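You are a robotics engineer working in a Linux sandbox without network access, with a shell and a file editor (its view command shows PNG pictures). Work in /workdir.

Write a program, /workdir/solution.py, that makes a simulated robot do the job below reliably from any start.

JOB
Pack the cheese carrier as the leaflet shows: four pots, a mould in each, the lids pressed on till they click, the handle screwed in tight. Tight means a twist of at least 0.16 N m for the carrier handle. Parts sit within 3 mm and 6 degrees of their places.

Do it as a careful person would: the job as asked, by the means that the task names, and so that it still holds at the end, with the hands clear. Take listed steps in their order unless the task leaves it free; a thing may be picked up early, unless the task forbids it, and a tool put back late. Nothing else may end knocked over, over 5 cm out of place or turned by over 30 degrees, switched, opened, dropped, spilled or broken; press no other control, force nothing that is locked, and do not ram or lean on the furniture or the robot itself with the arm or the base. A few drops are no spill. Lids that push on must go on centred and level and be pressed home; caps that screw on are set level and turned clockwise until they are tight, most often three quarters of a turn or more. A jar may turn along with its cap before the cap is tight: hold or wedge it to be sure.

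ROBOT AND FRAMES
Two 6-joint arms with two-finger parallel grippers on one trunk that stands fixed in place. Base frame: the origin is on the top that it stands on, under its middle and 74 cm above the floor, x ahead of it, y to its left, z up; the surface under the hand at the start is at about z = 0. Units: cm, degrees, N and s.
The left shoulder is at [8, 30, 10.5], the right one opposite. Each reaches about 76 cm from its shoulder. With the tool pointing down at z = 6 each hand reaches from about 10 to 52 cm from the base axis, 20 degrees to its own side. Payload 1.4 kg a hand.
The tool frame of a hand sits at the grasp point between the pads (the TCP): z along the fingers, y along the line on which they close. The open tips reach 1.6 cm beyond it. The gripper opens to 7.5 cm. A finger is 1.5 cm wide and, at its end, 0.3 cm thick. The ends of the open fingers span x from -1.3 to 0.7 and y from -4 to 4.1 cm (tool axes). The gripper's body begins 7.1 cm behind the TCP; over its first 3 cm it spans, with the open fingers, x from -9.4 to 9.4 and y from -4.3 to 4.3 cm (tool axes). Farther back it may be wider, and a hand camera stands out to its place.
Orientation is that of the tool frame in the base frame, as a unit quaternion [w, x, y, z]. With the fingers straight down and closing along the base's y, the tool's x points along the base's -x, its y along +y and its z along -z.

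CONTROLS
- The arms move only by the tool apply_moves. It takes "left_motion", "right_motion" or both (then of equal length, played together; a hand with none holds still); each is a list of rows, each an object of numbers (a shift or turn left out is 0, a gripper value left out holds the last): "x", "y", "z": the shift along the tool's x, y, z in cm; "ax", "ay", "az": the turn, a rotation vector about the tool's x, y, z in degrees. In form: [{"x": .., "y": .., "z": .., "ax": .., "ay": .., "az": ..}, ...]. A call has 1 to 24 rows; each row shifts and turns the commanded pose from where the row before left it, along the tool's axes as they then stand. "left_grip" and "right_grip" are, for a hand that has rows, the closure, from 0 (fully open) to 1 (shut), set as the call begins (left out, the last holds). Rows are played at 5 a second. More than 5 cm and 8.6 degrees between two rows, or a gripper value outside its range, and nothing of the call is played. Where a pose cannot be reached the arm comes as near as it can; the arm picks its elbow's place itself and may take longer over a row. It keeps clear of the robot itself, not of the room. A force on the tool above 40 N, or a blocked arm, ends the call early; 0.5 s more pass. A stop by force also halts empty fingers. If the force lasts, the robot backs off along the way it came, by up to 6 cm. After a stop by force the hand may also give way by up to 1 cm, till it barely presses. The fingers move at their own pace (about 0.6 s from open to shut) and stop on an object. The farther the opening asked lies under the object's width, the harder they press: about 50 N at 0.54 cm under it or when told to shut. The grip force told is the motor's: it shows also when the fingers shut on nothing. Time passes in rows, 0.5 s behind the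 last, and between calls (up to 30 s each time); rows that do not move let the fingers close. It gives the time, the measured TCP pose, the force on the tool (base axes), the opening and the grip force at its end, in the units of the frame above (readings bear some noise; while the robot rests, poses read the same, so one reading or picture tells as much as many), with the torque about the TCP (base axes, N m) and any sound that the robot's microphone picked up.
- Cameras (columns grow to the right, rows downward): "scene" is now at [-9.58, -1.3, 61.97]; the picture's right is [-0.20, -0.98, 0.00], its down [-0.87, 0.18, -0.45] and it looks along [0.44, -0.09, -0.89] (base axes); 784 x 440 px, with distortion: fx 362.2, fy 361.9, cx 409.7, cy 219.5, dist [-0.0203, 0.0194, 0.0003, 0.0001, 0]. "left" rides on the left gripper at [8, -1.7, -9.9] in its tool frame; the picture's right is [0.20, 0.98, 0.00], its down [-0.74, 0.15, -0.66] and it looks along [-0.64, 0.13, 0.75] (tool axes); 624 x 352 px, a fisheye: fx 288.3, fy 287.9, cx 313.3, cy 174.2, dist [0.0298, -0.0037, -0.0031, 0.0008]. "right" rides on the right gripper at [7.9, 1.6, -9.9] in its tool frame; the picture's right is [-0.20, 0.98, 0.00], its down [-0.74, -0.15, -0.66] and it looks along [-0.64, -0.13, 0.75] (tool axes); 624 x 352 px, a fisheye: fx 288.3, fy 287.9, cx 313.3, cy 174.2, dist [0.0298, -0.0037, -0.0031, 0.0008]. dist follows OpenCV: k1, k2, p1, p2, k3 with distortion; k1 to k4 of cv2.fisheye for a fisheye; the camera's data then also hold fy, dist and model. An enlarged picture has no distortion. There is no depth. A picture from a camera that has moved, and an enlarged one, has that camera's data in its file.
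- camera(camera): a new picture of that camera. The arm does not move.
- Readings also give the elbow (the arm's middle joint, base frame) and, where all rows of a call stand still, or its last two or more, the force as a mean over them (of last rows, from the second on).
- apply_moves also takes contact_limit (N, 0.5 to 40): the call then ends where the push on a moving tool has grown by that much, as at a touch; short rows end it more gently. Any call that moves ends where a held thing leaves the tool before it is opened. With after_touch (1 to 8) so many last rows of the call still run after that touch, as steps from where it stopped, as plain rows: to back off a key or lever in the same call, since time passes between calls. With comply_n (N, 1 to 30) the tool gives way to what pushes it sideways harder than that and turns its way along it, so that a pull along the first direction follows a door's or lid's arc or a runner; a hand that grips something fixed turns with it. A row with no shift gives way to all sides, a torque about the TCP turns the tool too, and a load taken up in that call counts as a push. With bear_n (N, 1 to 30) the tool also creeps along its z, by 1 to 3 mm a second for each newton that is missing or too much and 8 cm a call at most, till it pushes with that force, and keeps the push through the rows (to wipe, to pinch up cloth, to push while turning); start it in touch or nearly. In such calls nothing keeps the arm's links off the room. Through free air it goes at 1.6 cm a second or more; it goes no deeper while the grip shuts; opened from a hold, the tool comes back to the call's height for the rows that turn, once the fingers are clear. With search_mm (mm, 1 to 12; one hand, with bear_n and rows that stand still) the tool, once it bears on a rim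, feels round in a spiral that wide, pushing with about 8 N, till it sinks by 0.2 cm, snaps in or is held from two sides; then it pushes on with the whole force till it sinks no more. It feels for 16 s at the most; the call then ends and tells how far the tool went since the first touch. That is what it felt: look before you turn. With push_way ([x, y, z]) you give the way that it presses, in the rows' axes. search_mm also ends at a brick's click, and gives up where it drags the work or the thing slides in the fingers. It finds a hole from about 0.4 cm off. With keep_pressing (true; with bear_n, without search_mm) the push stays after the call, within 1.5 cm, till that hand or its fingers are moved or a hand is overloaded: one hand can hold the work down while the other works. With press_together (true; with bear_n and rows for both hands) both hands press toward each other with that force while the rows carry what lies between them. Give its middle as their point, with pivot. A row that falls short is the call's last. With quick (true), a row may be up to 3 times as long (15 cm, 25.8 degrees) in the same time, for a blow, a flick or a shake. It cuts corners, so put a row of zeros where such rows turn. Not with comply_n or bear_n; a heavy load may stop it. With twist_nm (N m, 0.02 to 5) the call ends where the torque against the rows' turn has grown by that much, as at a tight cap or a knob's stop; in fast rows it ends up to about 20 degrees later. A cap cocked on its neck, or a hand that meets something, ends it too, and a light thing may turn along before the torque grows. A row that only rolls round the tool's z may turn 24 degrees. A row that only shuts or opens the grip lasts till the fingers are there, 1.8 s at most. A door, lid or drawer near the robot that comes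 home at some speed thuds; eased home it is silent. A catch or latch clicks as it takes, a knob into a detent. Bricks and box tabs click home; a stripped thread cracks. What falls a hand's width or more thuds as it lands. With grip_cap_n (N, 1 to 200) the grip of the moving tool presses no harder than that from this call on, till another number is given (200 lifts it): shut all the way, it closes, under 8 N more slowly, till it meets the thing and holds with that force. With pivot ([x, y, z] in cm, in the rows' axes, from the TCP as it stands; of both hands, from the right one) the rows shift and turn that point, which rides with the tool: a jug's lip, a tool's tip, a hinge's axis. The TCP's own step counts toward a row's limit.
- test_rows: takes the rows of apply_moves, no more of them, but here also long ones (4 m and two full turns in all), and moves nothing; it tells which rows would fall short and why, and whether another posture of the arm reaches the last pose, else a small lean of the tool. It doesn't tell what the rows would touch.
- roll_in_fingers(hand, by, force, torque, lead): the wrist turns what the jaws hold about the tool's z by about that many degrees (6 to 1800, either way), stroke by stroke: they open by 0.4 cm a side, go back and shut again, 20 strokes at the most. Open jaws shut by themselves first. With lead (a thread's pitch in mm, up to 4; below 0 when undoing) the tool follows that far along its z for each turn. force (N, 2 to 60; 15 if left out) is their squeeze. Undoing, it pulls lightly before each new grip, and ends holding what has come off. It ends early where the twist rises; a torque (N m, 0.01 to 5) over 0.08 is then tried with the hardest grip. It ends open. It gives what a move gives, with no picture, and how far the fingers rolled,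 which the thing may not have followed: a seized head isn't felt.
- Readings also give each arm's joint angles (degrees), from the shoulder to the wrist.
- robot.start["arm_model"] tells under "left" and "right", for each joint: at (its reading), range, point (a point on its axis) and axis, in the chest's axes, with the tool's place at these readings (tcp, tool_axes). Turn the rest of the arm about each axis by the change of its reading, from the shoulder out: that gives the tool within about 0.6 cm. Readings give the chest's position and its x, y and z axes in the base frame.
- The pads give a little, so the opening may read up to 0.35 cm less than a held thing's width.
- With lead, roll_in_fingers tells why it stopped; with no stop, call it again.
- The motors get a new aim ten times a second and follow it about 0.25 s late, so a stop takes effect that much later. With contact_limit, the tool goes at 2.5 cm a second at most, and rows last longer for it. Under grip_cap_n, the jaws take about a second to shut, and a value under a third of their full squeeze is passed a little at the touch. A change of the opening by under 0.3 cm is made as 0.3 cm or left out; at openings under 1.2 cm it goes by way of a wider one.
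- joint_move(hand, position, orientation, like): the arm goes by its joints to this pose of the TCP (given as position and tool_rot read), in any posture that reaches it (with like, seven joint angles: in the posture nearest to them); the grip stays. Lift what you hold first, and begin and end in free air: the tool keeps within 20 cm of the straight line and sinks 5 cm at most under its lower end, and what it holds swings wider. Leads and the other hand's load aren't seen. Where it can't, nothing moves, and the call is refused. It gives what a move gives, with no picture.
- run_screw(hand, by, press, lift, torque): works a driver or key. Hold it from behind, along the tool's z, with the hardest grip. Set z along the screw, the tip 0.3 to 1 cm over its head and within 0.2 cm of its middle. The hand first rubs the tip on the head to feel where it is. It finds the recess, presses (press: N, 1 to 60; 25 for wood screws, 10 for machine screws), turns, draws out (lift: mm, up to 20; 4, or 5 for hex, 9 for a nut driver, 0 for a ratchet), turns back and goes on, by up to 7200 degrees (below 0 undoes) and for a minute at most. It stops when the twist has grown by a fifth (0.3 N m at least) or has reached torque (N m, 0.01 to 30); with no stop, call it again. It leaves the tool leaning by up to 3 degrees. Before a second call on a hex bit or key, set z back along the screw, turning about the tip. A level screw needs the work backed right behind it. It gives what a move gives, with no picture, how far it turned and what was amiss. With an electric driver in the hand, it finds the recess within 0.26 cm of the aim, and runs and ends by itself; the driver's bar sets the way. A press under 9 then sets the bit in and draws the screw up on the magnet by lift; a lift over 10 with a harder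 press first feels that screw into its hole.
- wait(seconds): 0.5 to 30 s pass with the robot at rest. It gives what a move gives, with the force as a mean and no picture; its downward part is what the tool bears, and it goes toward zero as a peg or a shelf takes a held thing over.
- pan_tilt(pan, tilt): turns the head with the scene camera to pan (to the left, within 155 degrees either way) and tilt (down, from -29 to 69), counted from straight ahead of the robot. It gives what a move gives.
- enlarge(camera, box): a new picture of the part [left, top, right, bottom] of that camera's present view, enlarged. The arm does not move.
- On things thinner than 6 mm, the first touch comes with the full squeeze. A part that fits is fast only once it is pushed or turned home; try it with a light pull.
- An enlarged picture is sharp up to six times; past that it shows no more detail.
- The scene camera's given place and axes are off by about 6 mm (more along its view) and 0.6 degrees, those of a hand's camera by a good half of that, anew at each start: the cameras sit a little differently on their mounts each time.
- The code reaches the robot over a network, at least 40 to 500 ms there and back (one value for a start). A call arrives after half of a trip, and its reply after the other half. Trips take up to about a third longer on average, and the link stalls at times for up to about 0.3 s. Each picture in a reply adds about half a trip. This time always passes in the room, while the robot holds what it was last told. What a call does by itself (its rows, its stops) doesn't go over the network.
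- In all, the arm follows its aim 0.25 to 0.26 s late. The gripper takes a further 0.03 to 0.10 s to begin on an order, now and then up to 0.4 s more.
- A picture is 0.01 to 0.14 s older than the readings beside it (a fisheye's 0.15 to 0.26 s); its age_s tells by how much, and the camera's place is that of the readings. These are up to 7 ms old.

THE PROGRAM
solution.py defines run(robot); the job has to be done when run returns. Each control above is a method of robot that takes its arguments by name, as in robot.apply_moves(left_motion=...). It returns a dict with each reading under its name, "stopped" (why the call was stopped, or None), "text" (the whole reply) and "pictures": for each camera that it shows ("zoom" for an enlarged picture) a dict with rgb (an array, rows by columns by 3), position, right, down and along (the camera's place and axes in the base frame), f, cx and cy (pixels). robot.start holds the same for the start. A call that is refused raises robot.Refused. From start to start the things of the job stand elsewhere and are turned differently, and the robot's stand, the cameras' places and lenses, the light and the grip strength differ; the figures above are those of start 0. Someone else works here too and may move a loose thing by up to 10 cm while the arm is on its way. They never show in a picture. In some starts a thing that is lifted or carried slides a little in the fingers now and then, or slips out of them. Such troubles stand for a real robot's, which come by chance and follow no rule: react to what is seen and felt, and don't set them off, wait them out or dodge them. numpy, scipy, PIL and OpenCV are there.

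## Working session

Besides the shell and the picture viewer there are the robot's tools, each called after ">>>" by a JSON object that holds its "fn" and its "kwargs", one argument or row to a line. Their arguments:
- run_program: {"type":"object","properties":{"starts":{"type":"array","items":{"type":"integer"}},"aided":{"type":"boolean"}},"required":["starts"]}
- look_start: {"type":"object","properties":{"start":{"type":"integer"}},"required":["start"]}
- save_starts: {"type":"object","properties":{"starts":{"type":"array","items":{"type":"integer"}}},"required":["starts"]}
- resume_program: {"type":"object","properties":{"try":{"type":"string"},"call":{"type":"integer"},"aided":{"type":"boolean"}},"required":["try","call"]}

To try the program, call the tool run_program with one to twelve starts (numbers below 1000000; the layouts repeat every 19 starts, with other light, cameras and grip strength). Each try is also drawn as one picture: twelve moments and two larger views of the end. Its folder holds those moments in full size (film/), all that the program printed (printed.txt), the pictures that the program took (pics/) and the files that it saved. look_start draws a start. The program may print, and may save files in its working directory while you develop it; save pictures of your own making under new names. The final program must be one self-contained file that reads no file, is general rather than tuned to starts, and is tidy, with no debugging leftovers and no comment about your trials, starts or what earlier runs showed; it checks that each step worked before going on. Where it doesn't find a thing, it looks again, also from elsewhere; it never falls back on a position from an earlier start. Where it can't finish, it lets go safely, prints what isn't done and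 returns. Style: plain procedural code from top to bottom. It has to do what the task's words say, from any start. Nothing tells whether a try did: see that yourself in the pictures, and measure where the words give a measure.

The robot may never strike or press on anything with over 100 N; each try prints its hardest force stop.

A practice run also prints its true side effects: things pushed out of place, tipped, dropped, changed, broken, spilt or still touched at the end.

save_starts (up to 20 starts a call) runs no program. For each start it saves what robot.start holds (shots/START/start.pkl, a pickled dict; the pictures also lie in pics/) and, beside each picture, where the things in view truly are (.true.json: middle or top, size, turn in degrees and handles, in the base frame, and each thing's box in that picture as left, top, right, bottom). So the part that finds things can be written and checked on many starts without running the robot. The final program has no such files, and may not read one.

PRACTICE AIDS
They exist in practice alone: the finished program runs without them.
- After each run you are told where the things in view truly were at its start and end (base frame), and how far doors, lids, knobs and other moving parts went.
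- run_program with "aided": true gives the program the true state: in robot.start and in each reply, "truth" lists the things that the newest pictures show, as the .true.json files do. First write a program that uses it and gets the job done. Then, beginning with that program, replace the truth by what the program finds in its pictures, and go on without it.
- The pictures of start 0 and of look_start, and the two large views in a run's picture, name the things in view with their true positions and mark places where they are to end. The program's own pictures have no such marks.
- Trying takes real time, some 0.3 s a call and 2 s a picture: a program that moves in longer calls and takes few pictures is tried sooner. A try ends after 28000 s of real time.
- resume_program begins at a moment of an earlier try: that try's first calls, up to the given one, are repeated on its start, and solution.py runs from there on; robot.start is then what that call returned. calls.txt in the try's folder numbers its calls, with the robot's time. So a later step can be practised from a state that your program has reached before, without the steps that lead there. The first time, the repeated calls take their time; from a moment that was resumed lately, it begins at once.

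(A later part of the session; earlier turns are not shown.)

```bash
cd /workdir/dev; sed -n 1,420p job.py
```

```text
# ---------------------------------------------------------------- searching

def seat_of(carrier, name, place):
    """The part as it sits at this place of the carrier."""
    return thing(name, carrier["p"] + carrier["R"] @ (PLACES[place] + (PARTS[name]["seat"] if name in PARTS else 0) * UP))


def on_carrier(item):
    carrier = state["carrier"]
    return np.abs((middle(item) - carrier["p"]) @ carrier["R"])[:2].max() < 9


def find_carrier():
    """Finds the carrier with the head camera, which it also serves to tell that camera's true distance."""
    old = state["carrier"]
    turned = compass(old["R"][:, 0]) if old else 0
    postures = [packed(thing(CARRIER, np.zeros(3), turn([0, 0, turned + a]))) for a in range(-42, 45, 6)]
    for attempt, (y, half) in enumerate(((0, 35), (0, 20), (-25, 20), (25, 20))):
        for hand in SIDE if old or attempt else ():
            park(hand, 30, 16)
        centre = np.array([30.0, y, 0.0])
        view = survey(centre, half + 6)
        found = scan(view, postures, centre, (15, half), (1, 1, 0.3, 1, 1, 5), tries=5, step=0.5)
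        dbg_show("carrier", view, found[:1])  #D
        if found and found[0]["fit"] > 0.55:
            carrier = refine(view, found[0], slack=(2, 2, 2, 1, 1, 2))
            sight = carrier["p"] - view["position"]
            state["head offset"] += float(np.clip(carrier["p"][2] / -unit(sight)[2], -3.5, 3.5))
            dbg("head offset", state["head offset"], carrier["fit"])  #D
            place = view["position"] - sight * view["position"][2] / sight[2]
            state["carrier"] = thing(CARRIER, place, turn([0, 0, compass(carrier["R"][:, 0])]))
            state["left"]["carrier"] = state["right"]["carrier"] = state["carrier"]
            state["carrier lost"] = False
            return
    raise Trouble("the carrier is not to be seen")


def postures_of(name, fallen):
    """The ways in which a part usually stands or lies, or those in which it may come to rest after a fall."""
    if not fallen:
        ways = [(0, 0)] + [(90, heading) for heading in range(0, 360, 10) if name == "handle"]
        return [resting(name, tilt, heading, 0.4 * UP) for tilt, heading in ways]
    steps = ((0, 360), (22, 60), (45, 36), (67, 24), (88, 15), (115, 30), (143, 30), (180, 360))
    return [resting(name, tilt, heading, height * UP) for height in (0.6, 5.0)
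            for tilt, step in steps for heading in range(0, 360, step)]


def note(view, carrier, name, centre, half, fallen=False):
    """Enters the parts of this kind that the picture shows in the list of loose things, and gives them."""
    near = view["position"][2] < 45
    slack = (2, 2, 2, 15, 15, 15) if fallen else (1, 1, 1, 4, 4, 8) if near else (1, 1, 0.3, 2, 2, 8)
    seen = scan(view, postures_of(name, fallen), centre, half, slack, [packed(carrier)], 40 if fallen else 14)
    dbg_show(("fallen_" if fallen else "loose_") + name, view, seen[:6])  #D
    known = [seat_of(carrier, name, place) for kind, place in state["placed"] if kind == name]
    fresh = []
    for item in seen:
        is_packed = any(in_line(view, item, other) for other in known)
        is_phantom = sum(apart(item, other) < 2 for other in state["phantoms"]) > 1
        is_flat = min(abs(tilt_of(item) - tilt) for tilt in PARTS[name]["rests"]) < 20
        is_resting = 0 < lowest(item) < 11 if on_carrier(item) else is_flat and -2 < lowest(item) < 3
        if item["fit"] > (0.5 if name == "handle" and not on_carrier(item) else 0.6) and is_resting and not is_packed and not is_phantom:
            fresh.append(item)
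    state["loose"] = [old for old in state["loose"] if all(apart(old, new) > 3.5 for new in fresh)] + fresh
    return fresh


def search(name):
    """Looks for the parts of this kind: by the head camera past the arm in several places, then by the hand's."""
    hand = PARTS[name]["hand"]
    centre = np.array([27.0, state["carrier"]["p"][1] + 22 * SIDE[hand], 0.0])
    for outward in (40, -30, 90, -60):
        park(hand, outward)
        view = survey(centre, 36)
        for kind in PARTS:
            if PARTS[kind]["hand"] == hand and missing(kind) > 0:
                note(view, state["carrier"], kind, centre, (25, 35))
        if missing(name) > 0 and name in state["fallen"]:
            note(view, state["carrier"], name, centre, (25, 35), fallen=True)
        if missing(name) <= 0 or (loose(name) and name not in state["fallen"]):
            return
    for distance, outward in ((30, -50), (30, -10), (30, 30), (30, 70), (16, 100), (16, 50), (16, 0), (16, -50)):
        park(hand, outward, distance)
        view = look(hand, WIDEST)
        place, axes = pose(hand)
        for fallen in (False, True):
            note(view, state[hand]["carrier"], name, (place - 6 * axes[:, 0]) * [1, 1, 0], (20, 20), fallen)
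        if missing(name) <= 0 or (loose(name) and name not in state["fallen"]):
            return


def straighten(hand, view, item):
    """Uses a part that stands upright on the table to correct the hand's tilt."""
    limit = 4 if state[hand]["levelled"] else 9
    return level(hand, view, item) if tilt_of(item) < limit and not on_carrier(item) else item


def inspect(hand, item):
    """Looks at a loose part and its neighbours with the hand's camera; gives the part as it is found now."""
    name, heading = item["name"], bearing(hand, middle(item))
    distance = np.linalg.norm(middle(item)[:2] - arm_foot(hand)) - 2.5
    height = max(2 * middle(item)[2] - lowest(item) + 3.5, 12.0 if on_carrier(item) else 7.5)
    spot = np.append(arm_foot(hand), height) + turn([0, 0, heading]) @ [max(distance, 16), 0, 0]
    leans = np.arange(np.clip(3 * (distance - 16), -25, 0), 55, 5)
    lean = next((lean for lean in leans if joint_room(hand, spot, leaning(heading, lean)) > 8), 55)
    travel(hand, spot, leaning(heading, lean), OPEN)
    view, carrier, centre = look(hand, WIDE), state[hand]["carrier"], middle(item) * [1, 1, 0]
    if on_carrier(item):
        carrier = sight_carrier(hand, view, [item], 2.0)
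    state["loose"] = [other for other in state["loose"] if other is not item]
    fresh = note(view, carrier, name, centre, (15, 15))
    if all(apart(item, other) > 4 for other in fresh):
        found = locate(view, item, [packed(carrier)], 2.5, (1.5, 1.5, 1.5, 12, 12, 12))
        dbg_show("inspect", view, [found])  #D
        if found["fit"] > 0.6 and tinted(view, found)[0]:
            fresh.append(found)
            state["loose"].append(found)
        elif name in state["fallen"] or name == "handle":
            fresh += note(view, carrier, name, centre, (10, 10), fallen=True)
    found = min(fresh, key=lambda other: apart(item, other), default=None)
    if not found or apart(item, found) > 4:
        state["phantoms"].append(item)
        state["searched"] = False
        raise Trouble(f"the {name} is no longer where it was seen")
    return straighten(hand, view, found)


def sight_carrier(hand, view, others, spread):
    """Finds the carrier in the hand's picture and corrects the hand's tilt by it."""
    for reach in (spread, 3.0):
        carrier = locate(view, packed(state[hand]["carrier"]), others, reach, (1, 1, 1, 3, 3, 4))
        if carrier["fit"] > 0.45:
            state[hand]["carrier"] = level(hand, view, carrier)
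            return state[hand]["carrier"]
    dbg_show("nocarrier", view, [carrier])  #D
    state["carrier lost"] = True
    raise Trouble("the carrier is no longer where it was seen")


def sight_held(hand, view):
    """Finds how the held part sits in the fingers, also where it has slid or swung in them."""
    place, axes = pose(hand)
    held = at_tool(state[hand]["held"], place, axes)
    found = locate(view, held, spread=0.7, slack=(1, 1, 1, 6, 6, 6))
    for swing in (0, 12, -12, 25, -25, 40, -40):
        if found["fit"] < 0.7:
            spin = turn(swing * axes[:, 1])
            swung = dict(held, p=place + spin @ (held["p"] - place), R=spin @ held["R"])
            found = max(found, locate(view, swung, spread=1.6, slack=(1, 1, 1, 8, 8, 8)), key=lambda item: item["fit"])
    if found["fit"] < 0.45:
        dbg_show("noheld", view, [found])  #D
        raise Trouble(f"the {held['name']} in the fingers is not to be made out")
    state[hand]["held"] = in_hand(hand, found)
    return found


# ---------------------------------------------------------------- taking up and putting down

def grip_of(item):
    """Where the part is gripped as it now stands or lies: height on the part, depth on the pad, width."""
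    return PARTS[item["name"]]["standing" if tilt_of(item) < 35 else "lying"]


def grasp_pose(item, heading, lean, above=0.0):
    height, depth, _ = grip_of(item)
    axis = item["R"][:, 2]
    axes = (between(UP, axis) if tilt_of(item) < 35 else np.eye(3)) @ leaning(heading, lean)
    return item["p"] + height * axis + above * UP - depth * axes[:, 2], axes


def holding(held, target, axes, above=0.0):
    """The tool pose, nearest to the given axes, that holds the part as the target stands."""
    axes = between(axes @ held["R"][:, 2], target["R"][:, 2]) @ axes
    return target["p"] + above * UP - axes @ held["p"], axes


def reaches(hand, place, axes, above, room=6):
    return joint_room(hand, place, axes) > room and joint_room(hand, place + above * UP, axes) > room / 2


def choose_heading(hand, item, lean, above, posts):
    """The heading for gripping a standing part that leaves most room, or None where the arm can't do it."""
    options = []
    for roll in (0, 15, -15, 30, -30, 45, -45, 60, -60, 75, -75, 90, -90):
        heading = bearing(hand, item["p"]) + roll
        gap = clearance(hand, *grasp_pose(item, heading, lean), grip_of(item)[2] + 1.5, posts)
        options.append((min(gap, 1.4) - abs(roll) / 120, gap, heading))
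    return next((heading for _, gap, heading in sorted(options, reverse=True)
                 if gap > -0.5 and reaches(hand, *grasp_pose(item, heading, lean), above)), None)


def plan_carry(hand, item, place):
    """The least lean, and the two headings, with which the hand both takes the part and sets it in its place."""
    name = item["name"]
    seat, posts = seat_of(state[hand]["carrier"], name, place), obstacles(hand, item)
    if on_carrier(item):
        posts = posts[np.linalg.norm(posts[:, :2] - item["p"][:2], axis=1) > 1.5]
    for lean in range(15, 55, 5):
        if name != "handle":
            onto = choose_heading(hand, seat, lean, PARTS[name]["depth"] + 2.5, posts[:3])
        else:
            onto = viewing_heading(hand, seat, lean) if len(stroke_headings(hand, seat, lean)) > 20 else None
        heading = None if onto is None else choose_heading(hand, item, lean, 5.0, posts)
        if heading is not None:
            return lean, heading, onto
    raise Trouble(f"the {name} or its place is out of reach")


def take(hand, item, heading, lean):
    """Comes down on the part after a last look at it, and grips it."""
    name, (height, depth, width) = item["name"], grip_of(item)
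    standing, opening = tilt_of(item) < 35, min(width + 1.6, OPEN)
    clear = (PARTS[name]["height"] - height if standing else width / 2) + 1.7 - depth
    travel(hand, *grasp_pose(item, heading, lean, clear + 0.7), opening)
    view = look(hand)
    found = locate(view, item, [packed(state[hand]["carrier"])], 1.3)
    dbg_show("sight", view, [found])  #D
    if found["fit"] < 0.5 or grip_of(found) != grip_of(item):
        raise Trouble(f"the {name} is no longer where it was seen")
    found = straighten(hand, view, found)
    if not standing and tilt_of(found) < 170:
        heading += wrapped(2 * (compass(found["R"][:, 2]) - heading)) / 2
    grasp = grasp_pose(found, heading, lean)
    blocked = move(hand, grasp_pose(found, heading, lean, clear), grasp, pace=1.0, contact_limit=12)
    if not blocked:
        settle(hand, *grasp, within=0.13, tries=2)
    held = in_hand(hand, found)
    dbg("grasp error", pose(hand)[0] - grasp[0], held["p"])  #D
    if pose(hand)[0][2] - grasp[0][2] > 0.7:
        raise Trouble(f"the fingers met something beside the {name}")
    set_jaws(hand, 0, SQUEEZE)
    if not -0.6 < reading(hand, "grip_width") - width < 0.4:
        raise Trouble(f"the fingers did not close on the {name}")
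    state[hand]["held"] = held
    state["loose"] = [other for other in state["loose"] if apart(other, found) > 3.5]
    if tilt_of(found) < 3 and found["p"][2] < 1.8 and not on_carrier(found):
        state[hand]["spots"].append(found["p"])


def release(hand):
    """Opens the fingers just clear of the part and draws them back from it."""
    state[hand]["held"] = None
    set_jaws(hand, min(float(reading(hand, "grip_width")) + 1.7, OPEN))
    place, axes = pose(hand)
    move(hand, (place + 2.2 * UP - 1.5 * axes[:, 2], axes), pace=1.5, rest=1)


def slant(held, lean):
    """The held part's tilt toward the tool's heading when the tool leans so."""
    axis = leaning(0, lean) @ held["R"][:, 2]
    return np.degrees(np.arctan2(axis[0], axis[2]))


def find_rest(hand, held, tilt, posts, suits=None):
    """A free spot where the hand can put the held part down with this tilt: gives the part there and the tool's axes."""
    lean = wrapped(slant(held, 0) - tilt)
    spots = state[hand]["spots"] + [state[hand]["carrier"]["p"] - [15, 0, 0]]
    spots.sort(key=lambda spot: abs(np.linalg.norm(spot[:2] - arm_foot(hand)) - 28 - lean / 8))
    for roll in (0, 30, -30, 60, -60, 90, -90) if -31 < lean < 76 else ():
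        for spot in spots:
            heading = bearing(hand, spot) + roll
            target = resting(held["name"], tilt, heading, spot)
            place, axes = holding(held, target, leaning(heading, lean))
            if (clearance(hand, place, axes, 6.0, posts, held) > 0.8
                    and clearance(hand, place, axes, 6.0, with_floor(posts, spot[2])) > 0.2
                    and reaches(hand, place, axes, 4.0) and (not suits or suits(target))):
                return target, axes
    return None


def put_down(hand, target, axes):
    """Lowers the held part till it touches, and lets go."""
    travel(hand, *holding(state[hand]["held"], target, axes, 3.2))
    view = look(hand, WIDE)
    try:
        held = sight_held(hand, view)
        dbg_show("held", view, [held])  #D
    except Trouble as trouble:
        print(trouble)
    place, axes = holding(state[hand]["held"], target, pose(hand)[1])
    move(hand, (place + 1.5 * UP, axes))
    load = bearing_force(hand)
    for depth in (0.6, 0.6, 1.2, 1.8, 2.4):
        move(hand, (place - depth * UP, axes), pace=0.5, contact_limit=7)
        if pose(hand)[0][2] < place[2] + 1.3 and bearing_force(hand) > load + 2.0:
            break
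    dbg("put down error", pose(hand)[0] - place)  #D
    release(hand)
    name, tilt = target["name"], tilt_of(target)
    spot = np.append(middle(target)[:2], lowest(target))
    state["loose"].append(resting(name, 0, 0, spot) if tilt <= PARTS[name]["steady"] + 1 else target)


def lying_grasps(hand, item, posts, leans=(-25, -20, -30, -15, 0, 10, -10, 20, 30, 40)):
    """The headings and leans with which the hand can grip a lying part across its axis."""
    toward = compass(item["R"][:, 2]) if tilt_of(item) < 170 else bearing(hand, item["p"]) + 60
    posts = with_floor(posts, min(lowest(item), 1.0))
    for lean in leans:
        for heading in (toward, toward + 180):
            place, axes = grasp_pose(item, heading, lean)
            if clearance(hand, place, axes, grip_of(item)[2] + 1.2, posts) > 0 and reaches(hand, place, axes, 4.0):
                yield heading, lean


def plan_righting(hand, item):
    """How to grip a lying part and where to put it so that it stands, or failing that lies better than now."""
    name, tilt, posts = item["name"], tilt_of(item), obstacles(hand, item)
    grasps = list(lying_grasps(hand, item, posts))

    def well_laid(target):
        return any(abs(wrapped(heading - compass(target["R"][:, 2]))) < 1
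                   for heading, _ in lying_grasps(hand, target, posts, (-25,)))

    aims = [(aim, None) for aim in (0, 10, 20, 27, 45, 70) if aim <= PARTS[name]["steady"]]
    aims += [(aim, None) for aim in (90, 105, 120) if tilt > aim + 35] + [(143 if name == "lid" else 90, well_laid)]
    for aim, suits in aims:
        for heading, lean in sorted(grasps, key=lambda grasp: abs(grasp[1] - 5)) if suits else grasps:
            place, axes = grasp_pose(item, heading, lean)
            held = dict(item, p=(item["p"] - place) @ axes, R=axes.T @ item["R"])
            side = np.sign(slant(held, lean)) if tilt < 170 else 1
            rest = find_rest(hand, held, side * aim, posts, suits)
            if rest:
                return heading, lean, rest
    raise Trouble(f"the {name} lies where the hand can't right it")


# ---------------------------------------------------------------- packing

TIGHT = 0.16  # N m
MOST_STROKES = 24
SPARE_TRIES = 8


def sight_seat(hand, place, spread):
    """Finds the held part and what it goes onto in one picture; gives the part as it is to sit."""
    view = look(hand)
    held = sight_held(hand, view)
    name = held["name"]
    carrier = sight_carrier(hand, view, [held], spread)
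    held, seat = at_tool(state[hand]["held"], *pose(hand)), seat_of(carrier, name, place)
    dbg_show("seat", view, [dict(held, fit=state[hand]["held"]["fit"]), carrier])  #D
    below = seat_of(carrier, PARTS[name]["onto"], place)
    around = dict(carrier, parts=[part for part in carrier["parts"] if np.any(part[1][:2] != PLACES[place, :2])])
    found = locate(view, below, [held, around], 0.25, (0.15, 0.15, 0.05, 0.3, 0.3, 0.3), tries=2)
    dbg("below off", found["p"] - below["p"], found["fit"])  #D
    return thing(name, seat["p"] + (found["p"] - below["p"] if found["fit"] > 0.55 else 0))


def line_up(hand, place, seat):
    """Brings the held part right over the mouth of its seat; gives the seat as last seen."""
    depth = PARTS[seat["name"]]["depth"]
    for _ in range(3):
        hover = holding(state[hand]["held"], seat, pose(hand)[1], depth + 0.8)
        if joint_room(hand, *hover) < 0:
            raise Trouble(f"the {seat['name']} has turned too far in the fingers")
        move(hand, hover, pace=1.5)
        settle(hand, *hover, within=0.2, tries=1)
        seat = sight_seat(hand, place, 0.6)
        held = at_tool(state[hand]["held"], *pose(hand))
        dbg("hover error", held["p"] - seat["p"] - (depth + 0.8) * UP, held["R"][:2, 2] * 57.3)  #D
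        if np.linalg.norm((held["p"] - seat["p"])[:2]) < 0.35 and tilt_of(held) < 3:
            break
    mouth = holding(state[hand]["held"], seat, pose(hand)[1], depth + 0.3)
    move(hand, mouth)
    settle(hand, *mouth, within=0.08)
    dbg("mouth error", pose(hand)[0] - mouth[0])  #D
    return seat


def clicked():
    return "snap" in state["heard"] or "click" in state["heard"]


def press_lid(hand, over):
    """Presses the lid ever harder till it clicks; tells whether it did."""
    for force in (7, 14, 20, 26, 32):
        press(hand, force, over)
        dbg("press error", force, pose(hand)[0] - over)  #D
        if clicked():
            break
    press(hand, 0)
    return clicked()


def insert(hand, place, heading, lean):
    """Carries the held part to the carrier and lowers it into its seat, lining it up anew where it catches."""
    name = state[hand]["held"]["name"]
    seat, depth = seat_of(state[hand]["carrier"], name, place), PARTS[name]["depth"]
    travel(hand, *holding(state[hand]["held"], seat, leaning(heading, lean), depth + 2.0))
    seat = sight_seat(hand, place, 2.0)
    for _ in range(3):
        seat = line_up(hand, place, seat)
        if name == "handle": dbg_save("over stud")  #D
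        state["heard"] = ""
        goal, axes = holding(state[hand]["held"], seat, pose(hand)[1], {"mould": 0.6, "handle": 0.4}.get(name, -0.1))
        move(hand, (goal, axes), pace=0.6, contact_limit=10)
        dbg("seat error", pose(hand)[0] - goal)  #D
        if name == "lid":
            home = press_lid(hand, goal)
        else:
            home = pose(hand)[0][2] - goal[2] < 0.9 and (name != "handle" or start_thread(hand, lean))
        if home:
            return release(hand)
        rise(hand, max(goal[2] + depth + 1.0 - pose(hand)[0][2], 0.5))
    raise Trouble(f"the {name} does not go into its place")


def review(hand, name, place, felt):
    """Looks whether the part sits in its place; one that lies near it instead is noted as loose.

    A part that was felt to go home counts as packed unless the picture plainly shows otherwise."""
    view = look(hand)
    carrier = sight_carrier(hand, view, [seat_of(state[hand]["carrier"], name, place)], 0.9)
    seat = seat_of(carrier, name, place)
    found = locate(view, seat, [packed(carrier)], 0.9)
    dbg_show("check", view, [found, carrier])  #D
    dbg("CHECK", name, found["p"] - seat["p"], found["R"][:2, 2] * 57.3)  #D
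    in_place = np.linalg.norm(found["p"] - seat["p"]) < 0.45 and tilt_of(found) < 6
    if (felt and (in_place or found["fit"] < 0.7)) or (name in ("pot", "mould") and in_place and found["fit"] > 0.55):
```

```bash
cd /workdir/dev; sed -n 421,900p job.py
```

```text
        state["placed"].append((name, place))
        return True
    if found["fit"] > 0.7:
        state["loose"].append(found)
    else:
        state["fallen"].add(name)
        state["searched"] = False
    return False


def stroke_headings(hand, seat, lean):
    """The headings, five degrees apart and clockwise, through which the hand can turn the seated handle."""
    centre = bearing(hand, seat["p"])
    return [centre + roll for roll in range(60, -61, -5) if joint_room(hand, *grasp_pose(seat, centre + roll, lean)) > 7]


def viewing_heading(hand, seat, lean):
    """Of the first headings of a stroke, the one from which the camera best sees the boss between the pots."""
    def askew(heading):
        place, axes = grasp_pose(seat, heading, lean)
        return abs(wrapped(4 * (compass(place + axes @ CAMERA[hand] - seat["p"]) - compass(state[hand]["carrier"]["R"][:, 0]))))

    return min(stroke_headings(hand, seat, lean)[:-12], key=askew)


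def twist(hand, centre, angle, **options):
    """Turns the tool clockwise about the upright through the centre; tells whether a limit stopped that."""
    place, axes = pose(hand)
    spins = [turn([0, 0, -part]) for part in np.linspace(0, angle, int(abs(angle) / 8) + 2)[1:]]
    return move(hand, *[(centre + spin @ (place - centre), spin @ axes) for spin in spins], swing=8.5, **options)


def sight_handle(hand):
    """Finds the handle on the carrier's stud; gives it, and its offset from where it is to sit."""
    view = look(hand)
    seat = seat_of(state[hand]["carrier"], "handle", MIDDLE)
    carrier = sight_carrier(hand, view, [seat], 0.9)
    seat = seat_of(carrier, "handle", MIDDLE)
    found = locate(view, dict(seat, p=seat["p"] + 0.3 * UP), [packed(carrier)], 0.9)
    dbg_show("handle", view, [found, carrier])  #D
    dbg("HANDLE", found["p"] - seat["p"], found["R"][:2, 2] * 57.3, found["fit"], "carrier", carrier["p"], compass(carrier["R"][:, 0]))  #D
    return found, found["p"] - seat["p"]


def on_stud(handle, offset):
    return handle["fit"] > 0.5 and np.linalg.norm(offset[:2]) < 0.35 and offset[2] < 0.65 and tilt_of(handle) < 8


def knob_of(handle):
    return handle["p"] + PARTS["handle"]["standing"][0] * handle["R"][:, 2]


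def start_thread(hand, lean):
    """Gives the held handle its first stroke if it stands on the stud; tells whether it does."""
    press(hand, 5)
    handle, offset = sight_handle(hand)
    if on_stud(handle, offset):
        last = stroke_headings(hand, handle, lean)[-1]
        state["threaded"], state[hand]["held"] = True, None
        twist(hand, knob_of(handle), wrapped(heading_of(pose(hand)[1]) - last), twist_nm=0.15)
    press(hand, 0)
    return state["threaded"]


def tighten(hand, knob, idle):
    """Turns on in small steps, holding the carrier down, till the twist is safely over TIGHT; tells whether it came."""
    set_jaws(hand, 0)
    press(hand, 14)
    twists = [0.0]
    while len(twists) < 16 and min(twists[-2:]) < TIGHT + 0.11:
        twist(hand, knob, 2.0, rest=2)
        twists.append(reading(hand, "torque")[2] - idle)
    dbg("TIGHTEN", np.array(twists), idle)  #D
    press(hand, 0)
    return sorted(twists)[-2] > TIGHT + 0.06


def screw_in(hand):
    """Turns the handle that stands on the stud, stroke by stroke, till it is tight."""
    seat = seat_of(state[hand]["carrier"], "handle", MIDDLE)
    lean = max(range(15, 45, 5), key=lambda lean: len(stroke_headings(hand, seat, lean)) - lean / 5.1)
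    headings, opening = stroke_headings(hand, seat, lean), grip_of(seat)[2] + 1.9
    if len(headings) < 8:
        raise Trouble("the handle is out of reach")
    travel(hand, *grasp_pose(seat, headings[0], lean, 3.6), opening)
    idle, snug = [], False
    for stroke in range(MOST_STROKES):
        handle, offset = sight_handle(hand)
        if not on_stud(handle, offset):
            state.update(threaded=False, searched=False)
            state["fallen"].add("handle")
            raise Trouble("the handle is not on the stud")
        knob = knob_of(handle)
        upright = thing("handle", knob - knob_of(thing("handle", np.zeros(3))))
        if stroke == 0:
            move(hand, grasp_pose(upright, headings[0], lean, 3.0), grasp_pose(upright, headings[0], lean), pace=1.0)
        settle(hand, *grasp_pose(upright, headings[0], lean), within=0.25, tries=2)
        if snug and tighten(hand, knob, np.median(idle) if idle else 0.05):
            release(hand)
            if offset[2] > 0.2:
                raise Trouble("the handle binds before it is home")
            return
        set_jaws(hand, 0, SQUEEZE)
        press(hand, 6)
        snug = twist(hand, knob, wrapped(heading_of(pose(hand)[1]) - headings[-1]), twist_nm=0.15)
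        dbg("STROKE", stroke, snug, reading(hand, "torque"))  #D
        if not snug:
            idle.append(reading(hand, "torque")[2])
            snug = idle[-1] > np.median(idle) + 0.12
        press(hand, 0, opening=opening)
        turned = heading_of(pose(hand)[1])
        back = turned + np.linspace(0, wrapped(headings[0] - turned), int(abs(wrapped(headings[0] - turned)) / 8) + 2)
        move(hand, *[grasp_pose(upright, heading, lean) for heading in back[1:]], swing=8.5, rest=1)
    raise Trouble("the handle does not come tight")


def recover(hand):
    """Frees the hand after a trouble: what it still holds is put down, and the fingers are drawn clear."""
    if state[hand]["wound"].any():
        press(hand, 0)
    held = state[hand]["held"]
    if held:
        posts = obstacles(hand)
        side = np.sign(slant(held, 20))
        rest = next(filter(None, (find_rest(hand, held, side * tilt, posts) for tilt in (0, 20, 90, 143))), None)
        if not rest:
            raise Trouble(f"there is no room to put the {held['name']} down")
        put_down(hand, *rest)
    elif pose(hand)[0][2] < 15:
        release(hand)
    name, state["dropped"] = state["dropped"], None
    if name:
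        state["fallen"].add(name)
        state["searched"] = False
        if np.linalg.norm((pose(hand)[0] - seat_of(state[hand]["carrier"], name, state["aim"])["p"])[:2]) < 5:
            review(hand, name, state["aim"], False)


def free_places(name):
    """The places that still lack this part, the farthest from its arm first."""
    places = [MIDDLE] if name == "handle" else range(4)
    foot = arm_foot(PARTS[name]["hand"])
    return sorted((place for place in places if (name, place) not in state["placed"]),
                  key=lambda place: -np.linalg.norm(seat_of(state["carrier"], name, place)["p"][:2] - foot))


def advance(name):
    """One step toward packing the next part of this kind: finds it, and either rights it or puts it in."""
    hand = PARTS[name]["hand"]
    if state["carrier lost"]:
        find_carrier()
    if state["threaded"]:
        screw_in(hand)
        return review(hand, name, MIDDLE, True)
    if missing(name) > 0 and not (state["searched"] and loose(name)):
        search(name)
        state["searched"] = True
    if not loose(name):
        raise Trouble(f"no {name} is to be seen")
    item = inspect(hand, min(loose(name), key=lambda item: (tilt_of(item) < 35, apart(item, state["carrier"]))))
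    if tilt_of(item) >= 35:
        heading, lean, rest = plan_righting(hand, item)
        dbg("RIGHTING", name, item["p"], item["R"][:, 2], heading, lean, rest[0]["p"], rest[0]["R"][:, 2], heading_of(rest[1]), rest[1][:, 2])  #D
        take(hand, item, heading, lean)
        return put_down(hand, *rest)
    places = free_places(name)
    gaps = [apart(item, seat_of(state[hand]["carrier"], name, place)) for place in places]
    place = state["aim"] = places[np.argmin(gaps)] if min(gaps) < 3 else places[0]
    if name != "lid" and min(gaps) < (0.8 if name == "handle" else 0.45) and tilt_of(item) < 6:
        state["loose"] = [other for other in state["loose"] if apart(other, item) > 3.5]
        return state.update(threaded=True) if name == "handle" else state["placed"].append((name, place))
    lean, heading, onto = plan_carry(hand, item, place)
    dbg("PLAN", name, place, item["p"], lean, heading, onto)  #D
    take(hand, item, heading, lean)
    insert(hand, place, onto, lean)
    if name != "handle" and not review(hand, name, place, name == "lid"):
        raise Trouble(f"the {name} does not sit right")


def lacking(name):
    return PARTS[name]["count"] - [kind for kind, _ in state["placed"]].count(name)


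def pack(name):
    """Packs all parts of one kind; tells whether that worked."""
    state["searched"] = troubled = False
    for _ in range(PARTS[name]["count"] + SPARE_TRIES):
        try:
            if troubled:
                recover(PARTS[name]["hand"])
            troubled = False
            if lacking(name):
                advance(name)
            dbg_save(name)  #D
        except Trouble as trouble:
            print("Trouble:", trouble)
            troubled = True
            dbg_save("trouble")  #D
        if not lacking(name):
            return True
    return False


def withdraw(hand):
    """Puts down what the hand may still hold and takes it clear of the work."""
    for _ in range(3):
        try:
            if state[hand]["held"] or gripping(hand):
                recover(hand)
            return park(hand, 20)
        except Trouble as trouble:
            print("Trouble:", trouble)


def run(robot):
    start = robot.start
    state.update(robot=robot, reading=start, model=start["arm_model"], chest=np.array(start["chest position"]),
                 head=start["pictures"]["scene"], carrier=None, placed=[], loose=[], phantoms=[], fallen=set(),
                 heard="", dropped=None, searched=False, threaded=False, aim=0)
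    state.update({"head offset": 0.0, "carrier lost": True})
    for hand in SIDE:
        state[hand] = dict(skew=np.zeros(3), levelled=False, mounts=[], held=None, carrier=None, spots=[], wound=np.zeros(6))
    dbg_load()  #D
    for name in PARTS:
        if not lacking(name): continue  #D
        done = pack(name)
        if not done or name in ("pot", "handle"):
            withdraw(PARTS[name]["hand"])
        if not done:
            break
    undone = [f"{lacking(name)} {name}" for name in PARTS if lacking(name)]
    print("Not done: " + ", ".join(undone) if undone else "The carrier is packed.")
    dbg_flush()  #D
```

```bash
cd /workdir/dev; cat dbg.py build.py ed.py dv.py t2.py t4.py col.py; ls; ls ../runs; nproc; free -g
```

```text
import pickle, time, os, signal  #D
np.set_printoptions(precision=2, suppress=True, linewidth=200)  #D
DBG = {"n": 0, "t": time.time(), "log": [], "first": 0}  #D
def dbg_alarm(*a):  #D
    print("WATCHDOG", flush=True); dbg_flush(); os._exit(3)  #D
signal.signal(signal.SIGALRM, dbg_alarm); signal.alarm(WALL)  #D
def dbg_flush():  #D
    pickle.dump(DBG["log"], open("log.pkl", "wb"))  #D
def dbg(*a):  #D
    print("   ", *[round(x, 2) if isinstance(x, float) else x for x in a])  #D
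def dbg_call(name, args, r):  #D
    DBG["n"] += 1  #D
    if time.time() - DBG["t"] > WALL or DBG["n"] - DBG["first"] > 1200: dbg_alarm()  #D
    known = ("stopped", "text", "clock", "pictures", "truth", "chest position", "chest axes", "head pan, tilt", "taken")  #D
    extra = {k: v for k, v in r.items() if k not in known and not k.startswith(("left_", "right_", "stopped")) and "joints allow" not in k}  #D
    if name in ("enlarge", "pan_tilt"):  #D
        return  #D
    DBG["log"].append((DBG["n"], name, args, {k: v for k, v in r.items() if k != "pictures"}))  #D
    hand = args.get("hand") or ("left" if "left_motion" in args else "right")  #D
    opts = {k: (len(v) if k.endswith("motion") else np.round(v, 2) if not isinstance(v, str) else v) for k, v in args.items()}  #D
    print(f"#{DBG['n']} t={r.get('clock')} w={time.time()-DBG['t']:.0f}", name if name != "apply_moves" else "", " ".join(f"{k}={v}" for k, v in opts.items()), "->", r.get(hand + "_position"), "F", r.get(hand + "_contact_force"), "T", r.get(hand + "_torque"), "w", r.get(hand + "_grip_width"), r.get(hand + "_gripper_force"), ("STOP " + str(r["stopped"])) if r["stopped"] else "", extra or "")  #D
def dbg_show(tag, view, items, others=()):  #D
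    im = view["rgb"].copy()  #D
    cols = [(255, 255, 0), (255, 0, 255), (0, 255, 255), (0, 255, 0)]  #D
    for i, it in enumerate(items):  #D
        P, _ = outline(view, it, [o for o in list(items) + list(others) if o is not it])  #D
        u, v, seen = in_view(view, project(view, P @ it["R"].T + it["p"]))  #D
        for a, b in zip(u[seen], v[seen]): im[b:b + 2, a:a + 2] = cols[i % 4]  #D
    cv2.putText(im, " ".join(f"{it.get('fit', 0):.2f}" for it in items), (5, im.shape[0] - 8), 0, 0.6, (0, 255, 0), 2)  #D
    cv2.imwrite(f"v{DBG['n']:03d}_{tag}.jpg", im[:, :, ::-1], [1, 85])  #D
    with open(f"v{DBG['n']:03d}_{tag}.pkl", "wb") as f:  #D
        pickle.dump({"view": {k: view[k] for k in ("position", "right", "down", "along", "f", "cx", "cy")}, "png": cv2.imencode(".png", view["rgb"])[1], "clear": np.packbits(view["clear"]), "items": items, "others": list(others)}, f)  #D
    print(f"    v{DBG['n']}", tag, "; ".join(f"{it['p']} {it['R'][:, 2]} fit {it.get('fit', 0):.2f}/{it.get('count', 0)}" for it in items[:6]))  #D
def dbg_save(tag):  #D
    keep = {k: v for k, v in state.items() if k not in ("robot", "reading")}  #D
    keep["head"] = {k: v for k, v in keep["head"].items() if k != "rgb"}  #D
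    keep["reading"] = {k: v for k, v in state["reading"].items() if k not in ("pictures", "arm_model")}  #D
    pickle.dump(keep, open(f"state_{DBG['n']}.pkl", "wb")); dbg_flush()  #D
    print("SAVED", tag, DBG["n"], flush=True)  #D
def dbg_load():  #D
    if RESUME is None: return False  #D
    import base64  #D
    state.update(pickle.loads(base64.b64decode(RESUME[1]))); DBG["n"] = DBG["first"] = RESUME[0]  #D
    for h in SIDE:  #D
        if np.shape(state[h]["skew"]) == (3, 3):  #D
            A = read_axes(h); v = A @ Rotation.from_matrix(state[h]["skew"]).as_rotvec(degrees=True)  #D
            state[h]["skew"] = v @ np.linalg.inv(wrist_axles(h, reading(h, "position"), A)); state["head offset"] = -2.4; state["loose"] = []  #D
    return True  #D
import sys,base64,re,os
os.chdir('/workdir/dev')
parts=[a for a in sys.argv[1:] if a.endswith('.py')] or ['job.py']
res=[a for a in sys.argv[1:] if a.endswith('.pkl')]
wall=[int(a) for a in sys.argv[1:] if a.isdigit()] or [2100]
s=open('core.py').read()+f'WALL = {wall[0]}  #D\n'+''.join(open(f).read() for f in ['dbg.py','arm.py']+parts)
r='None'
if res: r=repr((int(re.findall(r'state_(\d+)',res[0])[0]),base64.b64encode(open(res[0],'rb').read()).decode()))
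s+=f'RESUME = {r}  #D\n'
if 'final' in sys.argv:
    s=''.join(open(f).read() for f in ['core.py','arm.py']+parts)
    s=''.join(l for l in s.splitlines(True) if not l.rstrip().endswith('#D'))
compile(s,'solution.py','exec')
open('/workdir/dev/built.py' if 'test' in sys.argv else '/workdir/solution.py','w').write(s)
def sub(f,a,b,n=1):
    s=open(f).read(); assert s.count(a)>=1,(f,a); assert n==0 or s.count(a)==n,(f,a,s.count(a)); open(f,'w').write(s.replace(a,b))
def fn(f,name,new):
    import re
    s=open(f).read(); m=re.search(r'^def '+name+r'\(.*?(?=^\S|\Z)',s,re.S|re.M); 
    m=re.search(r'^def '+name+r'\([^\n]*\n(?:(?:[ \t][^\n]*)?\n)*',s,re.M); assert m,name
    open(f,'w').write(s[:m.start()]+(new.strip('\n')+'\n\n\n' if new else '')+s[m.end():])
import json,sys
import numpy as np, cv2
np.set_printoptions(precision=2,suppress=True,linewidth=200)
def load(path,C=None):
    c=json.load(open(path.replace('.png','.json')))
    for k in('position','right','down','along','dist'):
        if k in c: c[k]=np.array(c[k],float)
    c['rgb']=cv2.imread(path)[:,:,::-1].copy()
    if C: C.find_edges(c)
    return c
def show(C,view,items,scale=2,edges=False,others=()):
    im=view['rgb'].copy()
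    if 'clear' in view: im[~view['clear']]=im[~view['clear']]//2+np.array([0,60,0],np.uint8)
    im=cv2.resize(im,None,fx=scale,fy=scale,interpolation=cv2.INTER_CUBIC)
    if edges:
        for u,v in (view['edges']+.5)*scale-.5: im[min(int(round(v)),im.shape[0]-1),min(int(round(u)),im.shape[1]-1)]=(0,255,0)
    cols=[(255,255,0),(255,0,255),(0,255,255),(255,128,0)]
    for i,it in enumerate(items):
        P,_=C.outline(view,it,[o for o in list(items)+list(others) if o is not it])
        for u,v in (C.project(view,P@it['R'].T+it['p'])+.5)*scale-.5:
            if abs(u)<1e4 and abs(v)<1e4: cv2.circle(im,(int(round(u)),int(round(v))),1,cols[i%4],-1)
    return im[:,:,::-1].copy()
def tilt(it): return np.degrees(np.arcsin(it['R'][:2,2]))
import pickle
def loadv(path,C):
    d=pickle.load(open(path,'rb')); v=d['view']; v['rgb']=cv2.imdecode(d['png'],1)
    v['clear']=np.unpackbits(d['clear'])[:v['rgb'].shape[0]*v['rgb'].shape[1]].reshape(v['rgb'].shape[:2]).astype(bool)
    C.find_edges(v); return v,d['items'],d['others']
import sys,pickle,time,json,signal
import built as S, numpy as np
from dv import *
signal.alarm(0)
def init(n):
    st=pickle.load(open(f'../shots/{n}/start.pkl','rb'))
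    S.state.update(model=st['arm_model'],chest=np.array(st['chest position']),placed=[],loose=[],phantoms=[],fallen=set())
    T=json.load(open(f'../shots/{n}/pics/000_scene.true.json'))['things']
    c=[t for t in T if t['name']=='cheese carrier'][0]
    S.state['carrier']=S.thing(S.CARRIER,[*c['centre'][:2],0],S.turn([0,0,(c['yaw']+45)%90-45]))
    for h in S.SIDE: S.state[h]=dict(skew=np.zeros(3),held=None,carrier=S.state['carrier'],spots=[],wound=np.zeros(6))
    return T
if __name__=='__main__':
  for n in (7,2,0):
    T=init(n); c=S.state['carrier']['p']
    S.state['placed']=[(k,p) for k in('pot','mould','lid') for p in range(4)]
    S.state['right']['spots']=[np.array([x,c[1]-15-8.4*k,.6]) for x in(39.8,31.3) for k in range(4)]
    seat=S.seat_of(S.state['carrier'],'handle',4)
    print(n,c,[(l,len(S.stroke_headings('right',seat,l))) for l in(10,15,20,25,30)])
    for pos in ([23.7,c[1]-29,.6],[20,-36,0],[18,-22,0]):
      for h in range(0,360,45):
        it=S.resting('handle',90,h,np.array(pos)); t=time.time()
        try:
            hd,l,(tg,ax)=S.plan_righting('right',it); S.joint_room('right',*S.grasp_pose(it,hd,l)); a=S.dbg_angles.copy()
            pl,A=S.grasp_pose(it,hd,l); held=dict(it,p=(it['p']-pl)@A,R=A.T@it['R']); S.joint_room('right',*S.holding(held,tg,ax))
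            print(pos,h,'pick',round(S.wrapped(hd)),l,a.round(0),'->',S.middle(tg),round(S.tilt_of(tg)),round(S.heading_of(ax)),S.dbg_angles.round(0),round(time.time()-t,1))
        except S.Trouble as e: print(pos,h,e,round(time.time()-t,1))
from t2 import *
R='../runs/009_start7/'
init(7); S.state['head offset']=0
v,its,_=loadv(R+'v004_carrier.pkl',S); c=S.refine(v,its[0],slack=(2,2,2,1,1,2)); s=c['p']-v['position']; off=c['p'][2]/-S.unit(s)[2]; print(c['p'],c['fit'],off)
import builtins
S.dbg_show=lambda tag,view,items,others=(): print('   ',tag,'; '.join(f"{it['p']} {it['R'][:,2]} {it['fit']:.2f}/{it['count']}" for it in items))
for f,placed,names in(('v084_loose_handle',['pot'],['mould','lid','handle']),('v258_loose_handle',['pot','mould','lid'],['handle']),('v273_loose_handle',['pot','mould','lid'],['handle']),('v007_loose_pot',[],['pot'])):
    v,_,_=loadv(R+f+'.pkl',S); v['position']=v['position']+off*v['along']
    S.state['placed']=[(k,p) for k in placed for p in range(4)]; S.state['loose']=[]
    car=S.thing(S.CARRIER,[31.5,4.5,0])
    for n in names:
        for fallen in(False,True):
            t=time.time(); r=S.note(v,car,n,np.array([27,4+22*S.SIDE[S.PARTS[n]['hand']],0.]),(25,35),fallen); print(f,n,fallen,len(r),round(time.time()-t,1))
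for n in (7,10,5,0,2):
    init(n); seat=S.seat_of(S.state['carrier'],'handle',4)
    print(n,[(l,len(S.stroke_headings('right',seat,l))) for l in(5,10,15,20,25,30)],S.bearing('right',seat['p']),S.viewing_heading('right',seat,20))
import glob,pickle,cv2,numpy as np,signal,collections
import built as S
signal.alarm(0)
np.set_printoptions(precision=2,suppress=True,linewidth=200)
def sil(view,item,shape):
    m=np.zeros(shape,np.uint8); a=np.linspace(0,2*np.pi,24,endpoint=False)
    for z0,r0,z1,r1 in S.SHAPES[item['name']]['walls']:
        if item['name']=='handle' and z0<7: continue
        P=np.vstack([np.c_[(r-.15)*np.cos(a),(r-.15)*np.sin(a),0*a+z] for z,r in((z0,r0),(z1,r1))])@item['R'].T+item['p']
        cv2.fillConvexPoly(m,cv2.convexHull(S.project(view,P).astype(np.int32)),1)
    return m>0
D=collections.defaultdict(list)
for f in sorted(glob.glob('../runs/*/v*.pkl')):
    tag=f.split('_',2)[2][:-4]
    if not tag.startswith(('sight','loose','inspect','held')): continue
    d=pickle.load(open(f,'rb'))
    if 'png' not in d: continue
    v=d['view']; rgb=cv2.imdecode(d['png'],1)
    clear=np.unpackbits(d['clear'])[:rgb.shape[0]*rgb.shape[1]].reshape(rgb.shape[:2]).astype(bool)
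    im=cv2.GaussianBlur(rgb.astype(np.float32),(0,0),1.5)+2
    for it in d['items']:
        if 'name' in it and it.get('fit',0)>(0.72 if it['name']=='handle' else 0.8) and it['name'] in S.PARTS and it['p'][0]<44 and (S.tilt_of(it)<10 or it['name']=='handle'):
            m=sil(v,it,clear.shape)&clear
            if m.sum()>100: D[it['name']].append((f,im[m][::7]))
pickle.dump(dict(D),open('/tmp/col.pkl','wb'))
for n,L in D.items():
    print(n,len(L))
    for f,px in L[::max(1,len(L)//22)]:
        r,g,b=px.T; hi=px.max(1); lo=px.min(1)
        q=lambda x:np.percentile(x,[10,50,90])
        print('  ',f[8:],np.median(px,0).round(0),'sat',q(1-lo/hi),'mid',q((g-lo)/(hi-lo+1e-3)),'g',q(g).round(0))
arm.py
arm_c3.py
arm_old.py
build.py
built.py
c1.py
c2.py
c3.py
col.py
core.py
core_old.py
dbg.py
dims.py
dv.py
e1.py
e2.py
ed.py
g1.py
g2.py
g3.py
g4.py
g5.py
g6.py
g7.py
g8.py
g9.py
job.py
job_c3.py
job_old.py
kin.py
lint.py
mv.py
sheet.py
t1.py
t2.py
t3.py
t4.py
vis.py
002_start2
003_start16
004_start16
005_start7
006_start7
007_start7
008_start7
009_start2
009_start7
010_start7
011_start7
012_start21
012_start32
012_start38
2
               total        used        free      shared  buff/cache   available
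Mem:               3           0           3           0           0           3
Swap:              0           0           0
```

```bash
cd /workdir/runs; ls 012_start21 | head -150; grep -E "Trouble|CHECK|PLAN|RIGHTING|STOP|HANDLE|STROKE|TIGHTEN" 012_start21/printed.txt | head -80
```

```text
calls.txt
film
film.png
log.pkl
pics
printed.txt
solution.py
state_134.pkl
state_153.pkl
state_155.pkl
state_175.pkl
state_199.pkl
state_219.pkl
state_236.pkl
state_257.pkl
state_26.pkl
state_264.pkl
state_268.pkl
state_272.pkl
state_276.pkl
state_280.pkl
state_284.pkl
state_288.pkl
state_292.pkl
state_57.pkl
state_99.pkl
v002_carrier.jpg
v002_carrier.pkl
v005_loose_pot.jpg
v005_loose_pot.pkl
v007_loose_pot.jpg
v007_loose_pot.pkl
v009_sight.jpg
v009_sight.pkl
v015_seat.jpg
v015_seat.pkl
v018_seat.jpg
v018_seat.pkl
v026_check.jpg
v026_check.pkl
v028_loose_pot.jpg
v028_loose_pot.pkl
v030_sight.jpg
v030_sight.pkl
v035_seat.jpg
v035_seat.pkl
v037_seat.jpg
v037_seat.pkl
v042_seat.jpg
v042_seat.pkl
v051_seat.jpg
v051_seat.pkl
v059_held.jpg
v059_held.pkl
v067_loose_pot.jpg
v067_loose_pot.pkl
v069_sight.jpg
v069_sight.pkl
v075_seat.jpg
v075_seat.pkl
v078_seat.jpg
v078_seat.pkl
v084_seat.jpg
v084_seat.pkl
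v093_seat.jpg
v093_seat.pkl
v101_held.jpg
v101_held.pkl
v109_loose_pot.jpg
v109_loose_pot.pkl
v111_sight.jpg
v111_sight.pkl
v116_seat.jpg
v116_seat.pkl
v119_seat.jpg
v119_seat.pkl
v127_seat.jpg
v127_seat.pkl
v134_check.jpg
v134_check.pkl
v136_loose_pot.jpg
v136_loose_pot.pkl
v138_sight.jpg
v138_sight.pkl
v143_seat.jpg
v143_seat.pkl
v145_seat.jpg
v145_seat.pkl
v148_seat.jpg
v148_seat.pkl
v153_check.jpg
v153_check.pkl
v155_inspect.jpg
v155_inspect.pkl
v155_loose_pot.jpg
v155_loose_pot.pkl
v159_loose_pot.jpg
v159_loose_pot.pkl
v161_sight.jpg
v161_sight.pkl
v166_seat.jpg
v166_seat.pkl
v169_seat.jpg
v169_seat.pkl
v175_check.jpg
v175_check.pkl
v179_loose_handle.jpg
v179_loose_handle.pkl
v179_loose_lid.jpg
v179_loose_lid.pkl
v179_loose_mould.jpg
v179_loose_mould.pkl
v181_loose_mould.jpg
v181_loose_mould.pkl
v183_sight.jpg
v183_sight.pkl
v188_seat.jpg
v188_seat.pkl
v191_seat.jpg
v191_seat.pkl
v199_check.jpg
v199_check.pkl
v201_loose_mould.jpg
v201_loose_mould.pkl
v203_sight.jpg
v203_sight.pkl
v208_seat.jpg
v208_seat.pkl
v211_seat.jpg
v211_seat.pkl
v219_check.jpg
v219_check.pkl
v221_loose_mould.jpg
v221_loose_mould.pkl
v223_sight.jpg
v223_sight.pkl
v229_seat.jpg
v229_seat.pkl
v231_seat.jpg
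v231_seat.pkl
v236_check.jpg
v236_check.pkl
v239_loose_lid.jpg
v239_loose_lid.pkl
v239_loose_mould.jpg
v239_loose_mould.pkl
v242_loose_lid.jpg
v242_loose_lid.pkl
v242_loose_mould.jpg
v242_loose_mould.pkl
    PLAN pot 1 [38.64 -1.72  0.99] 40 -44.18 -56.57
    CHECK pot [-0.04 -0.09 -0.04] [-0.2   0.26]
    PLAN pot 3 [38.88  6.97  0.81] 30 -35.01 -65.05
Trouble: the pot does not go into its place
    PLAN pot 3 [39.13  6.64  0.82] 30 -35.19 -65.11
Trouble: the pot does not go into its place
    PLAN pot 3 [39.27  6.61  0.82] 30 -35.1 -65.15
#131 t=153.2 w=336  left_motion=4 contact_limit=10 -> [29.26, -20.23, 6.3] F [1.4, -0.9, 1.4] T [0.04, 0.07, -0.02] w 5.17 30.6 STOP stopped in row 4 (left hand): the force on the tool changed by as much as was asked; the commanded pose now lies on the row's line, as far along as the tool got 
    CHECK pot [ 0.01 -0.02  0.02] [0.01 0.21]
    PLAN pot 0 [37.53 15.33  0.81] 25 -24.94 -52.43
    CHECK pot [-0.02  0.06  0.06] [-0.18 -0.05]
Trouble: the pot is no longer where it was seen
    PLAN pot 2 [39.28 16.37  0.83] 15 -22.25 -60.17
    CHECK pot [-0.08 -0.01  0.03] [-0.05 -0.02]
    PLAN mould 0 [ 39.73 -30.9    0.85] 15 -1.52 28.74
    CHECK mould [ 0.04 -0.1   0.07] [0.12 0.73]
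    PLAN mould 1 [ 39.67 -39.46   0.86] 15 -15.68 17.23
    CHECK mould [-0.08 -0.17  0.19] [-1.16  0.88]
    PLAN mould 2 [ 39.65 -47.76   0.92] 15 -27.81 38.12
    CHECK mould [-0.02 -0.16 -0.06] [-0.53  0.46]
    RIGHTING mould [ 30.3  -18.63   5.78] [-0.01 -1.   -0.02] -90.52 -30 [ 39.79 -30.82   0.89] [0. 0. 1.] 28.62 [ 0.77  0.42 -0.49]
Trouble: the mould is no longer where it was seen
    RIGHTING mould [ 30.69 -18.49   3.21] [-0.01 -1.    0.01] -90.76 -30 [ 39.79 -30.82   0.89] [0. 0. 1.] -1.38 [ 0.86 -0.02 -0.51]
#264 t=347.7 w=692  right_motion=7 contact_limit=12 -> [31.01, -22.94, 4.14] F [0.7, 0.4, -0.4] T [0.02, -0.02, 0.0] w 6.99 0.0 STOP stopped in row 7 (right hand): the force on the tool changed by as much as was asked; the commanded pose now lies on the row's line, as far along as the tool got 
Trouble: the fingers met something beside the mould
Trouble: the mould lies where the hand can't right it
Trouble: the mould lies where the hand can't right it
Trouble: the mould lies where the hand can't right it
Trouble: the mould lies where the hand can't right it
Trouble: the mould lies where the hand can't right it
Trouble: the mould lies where the hand can't right it
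Trouble: the mould lies where the hand can't right it
```

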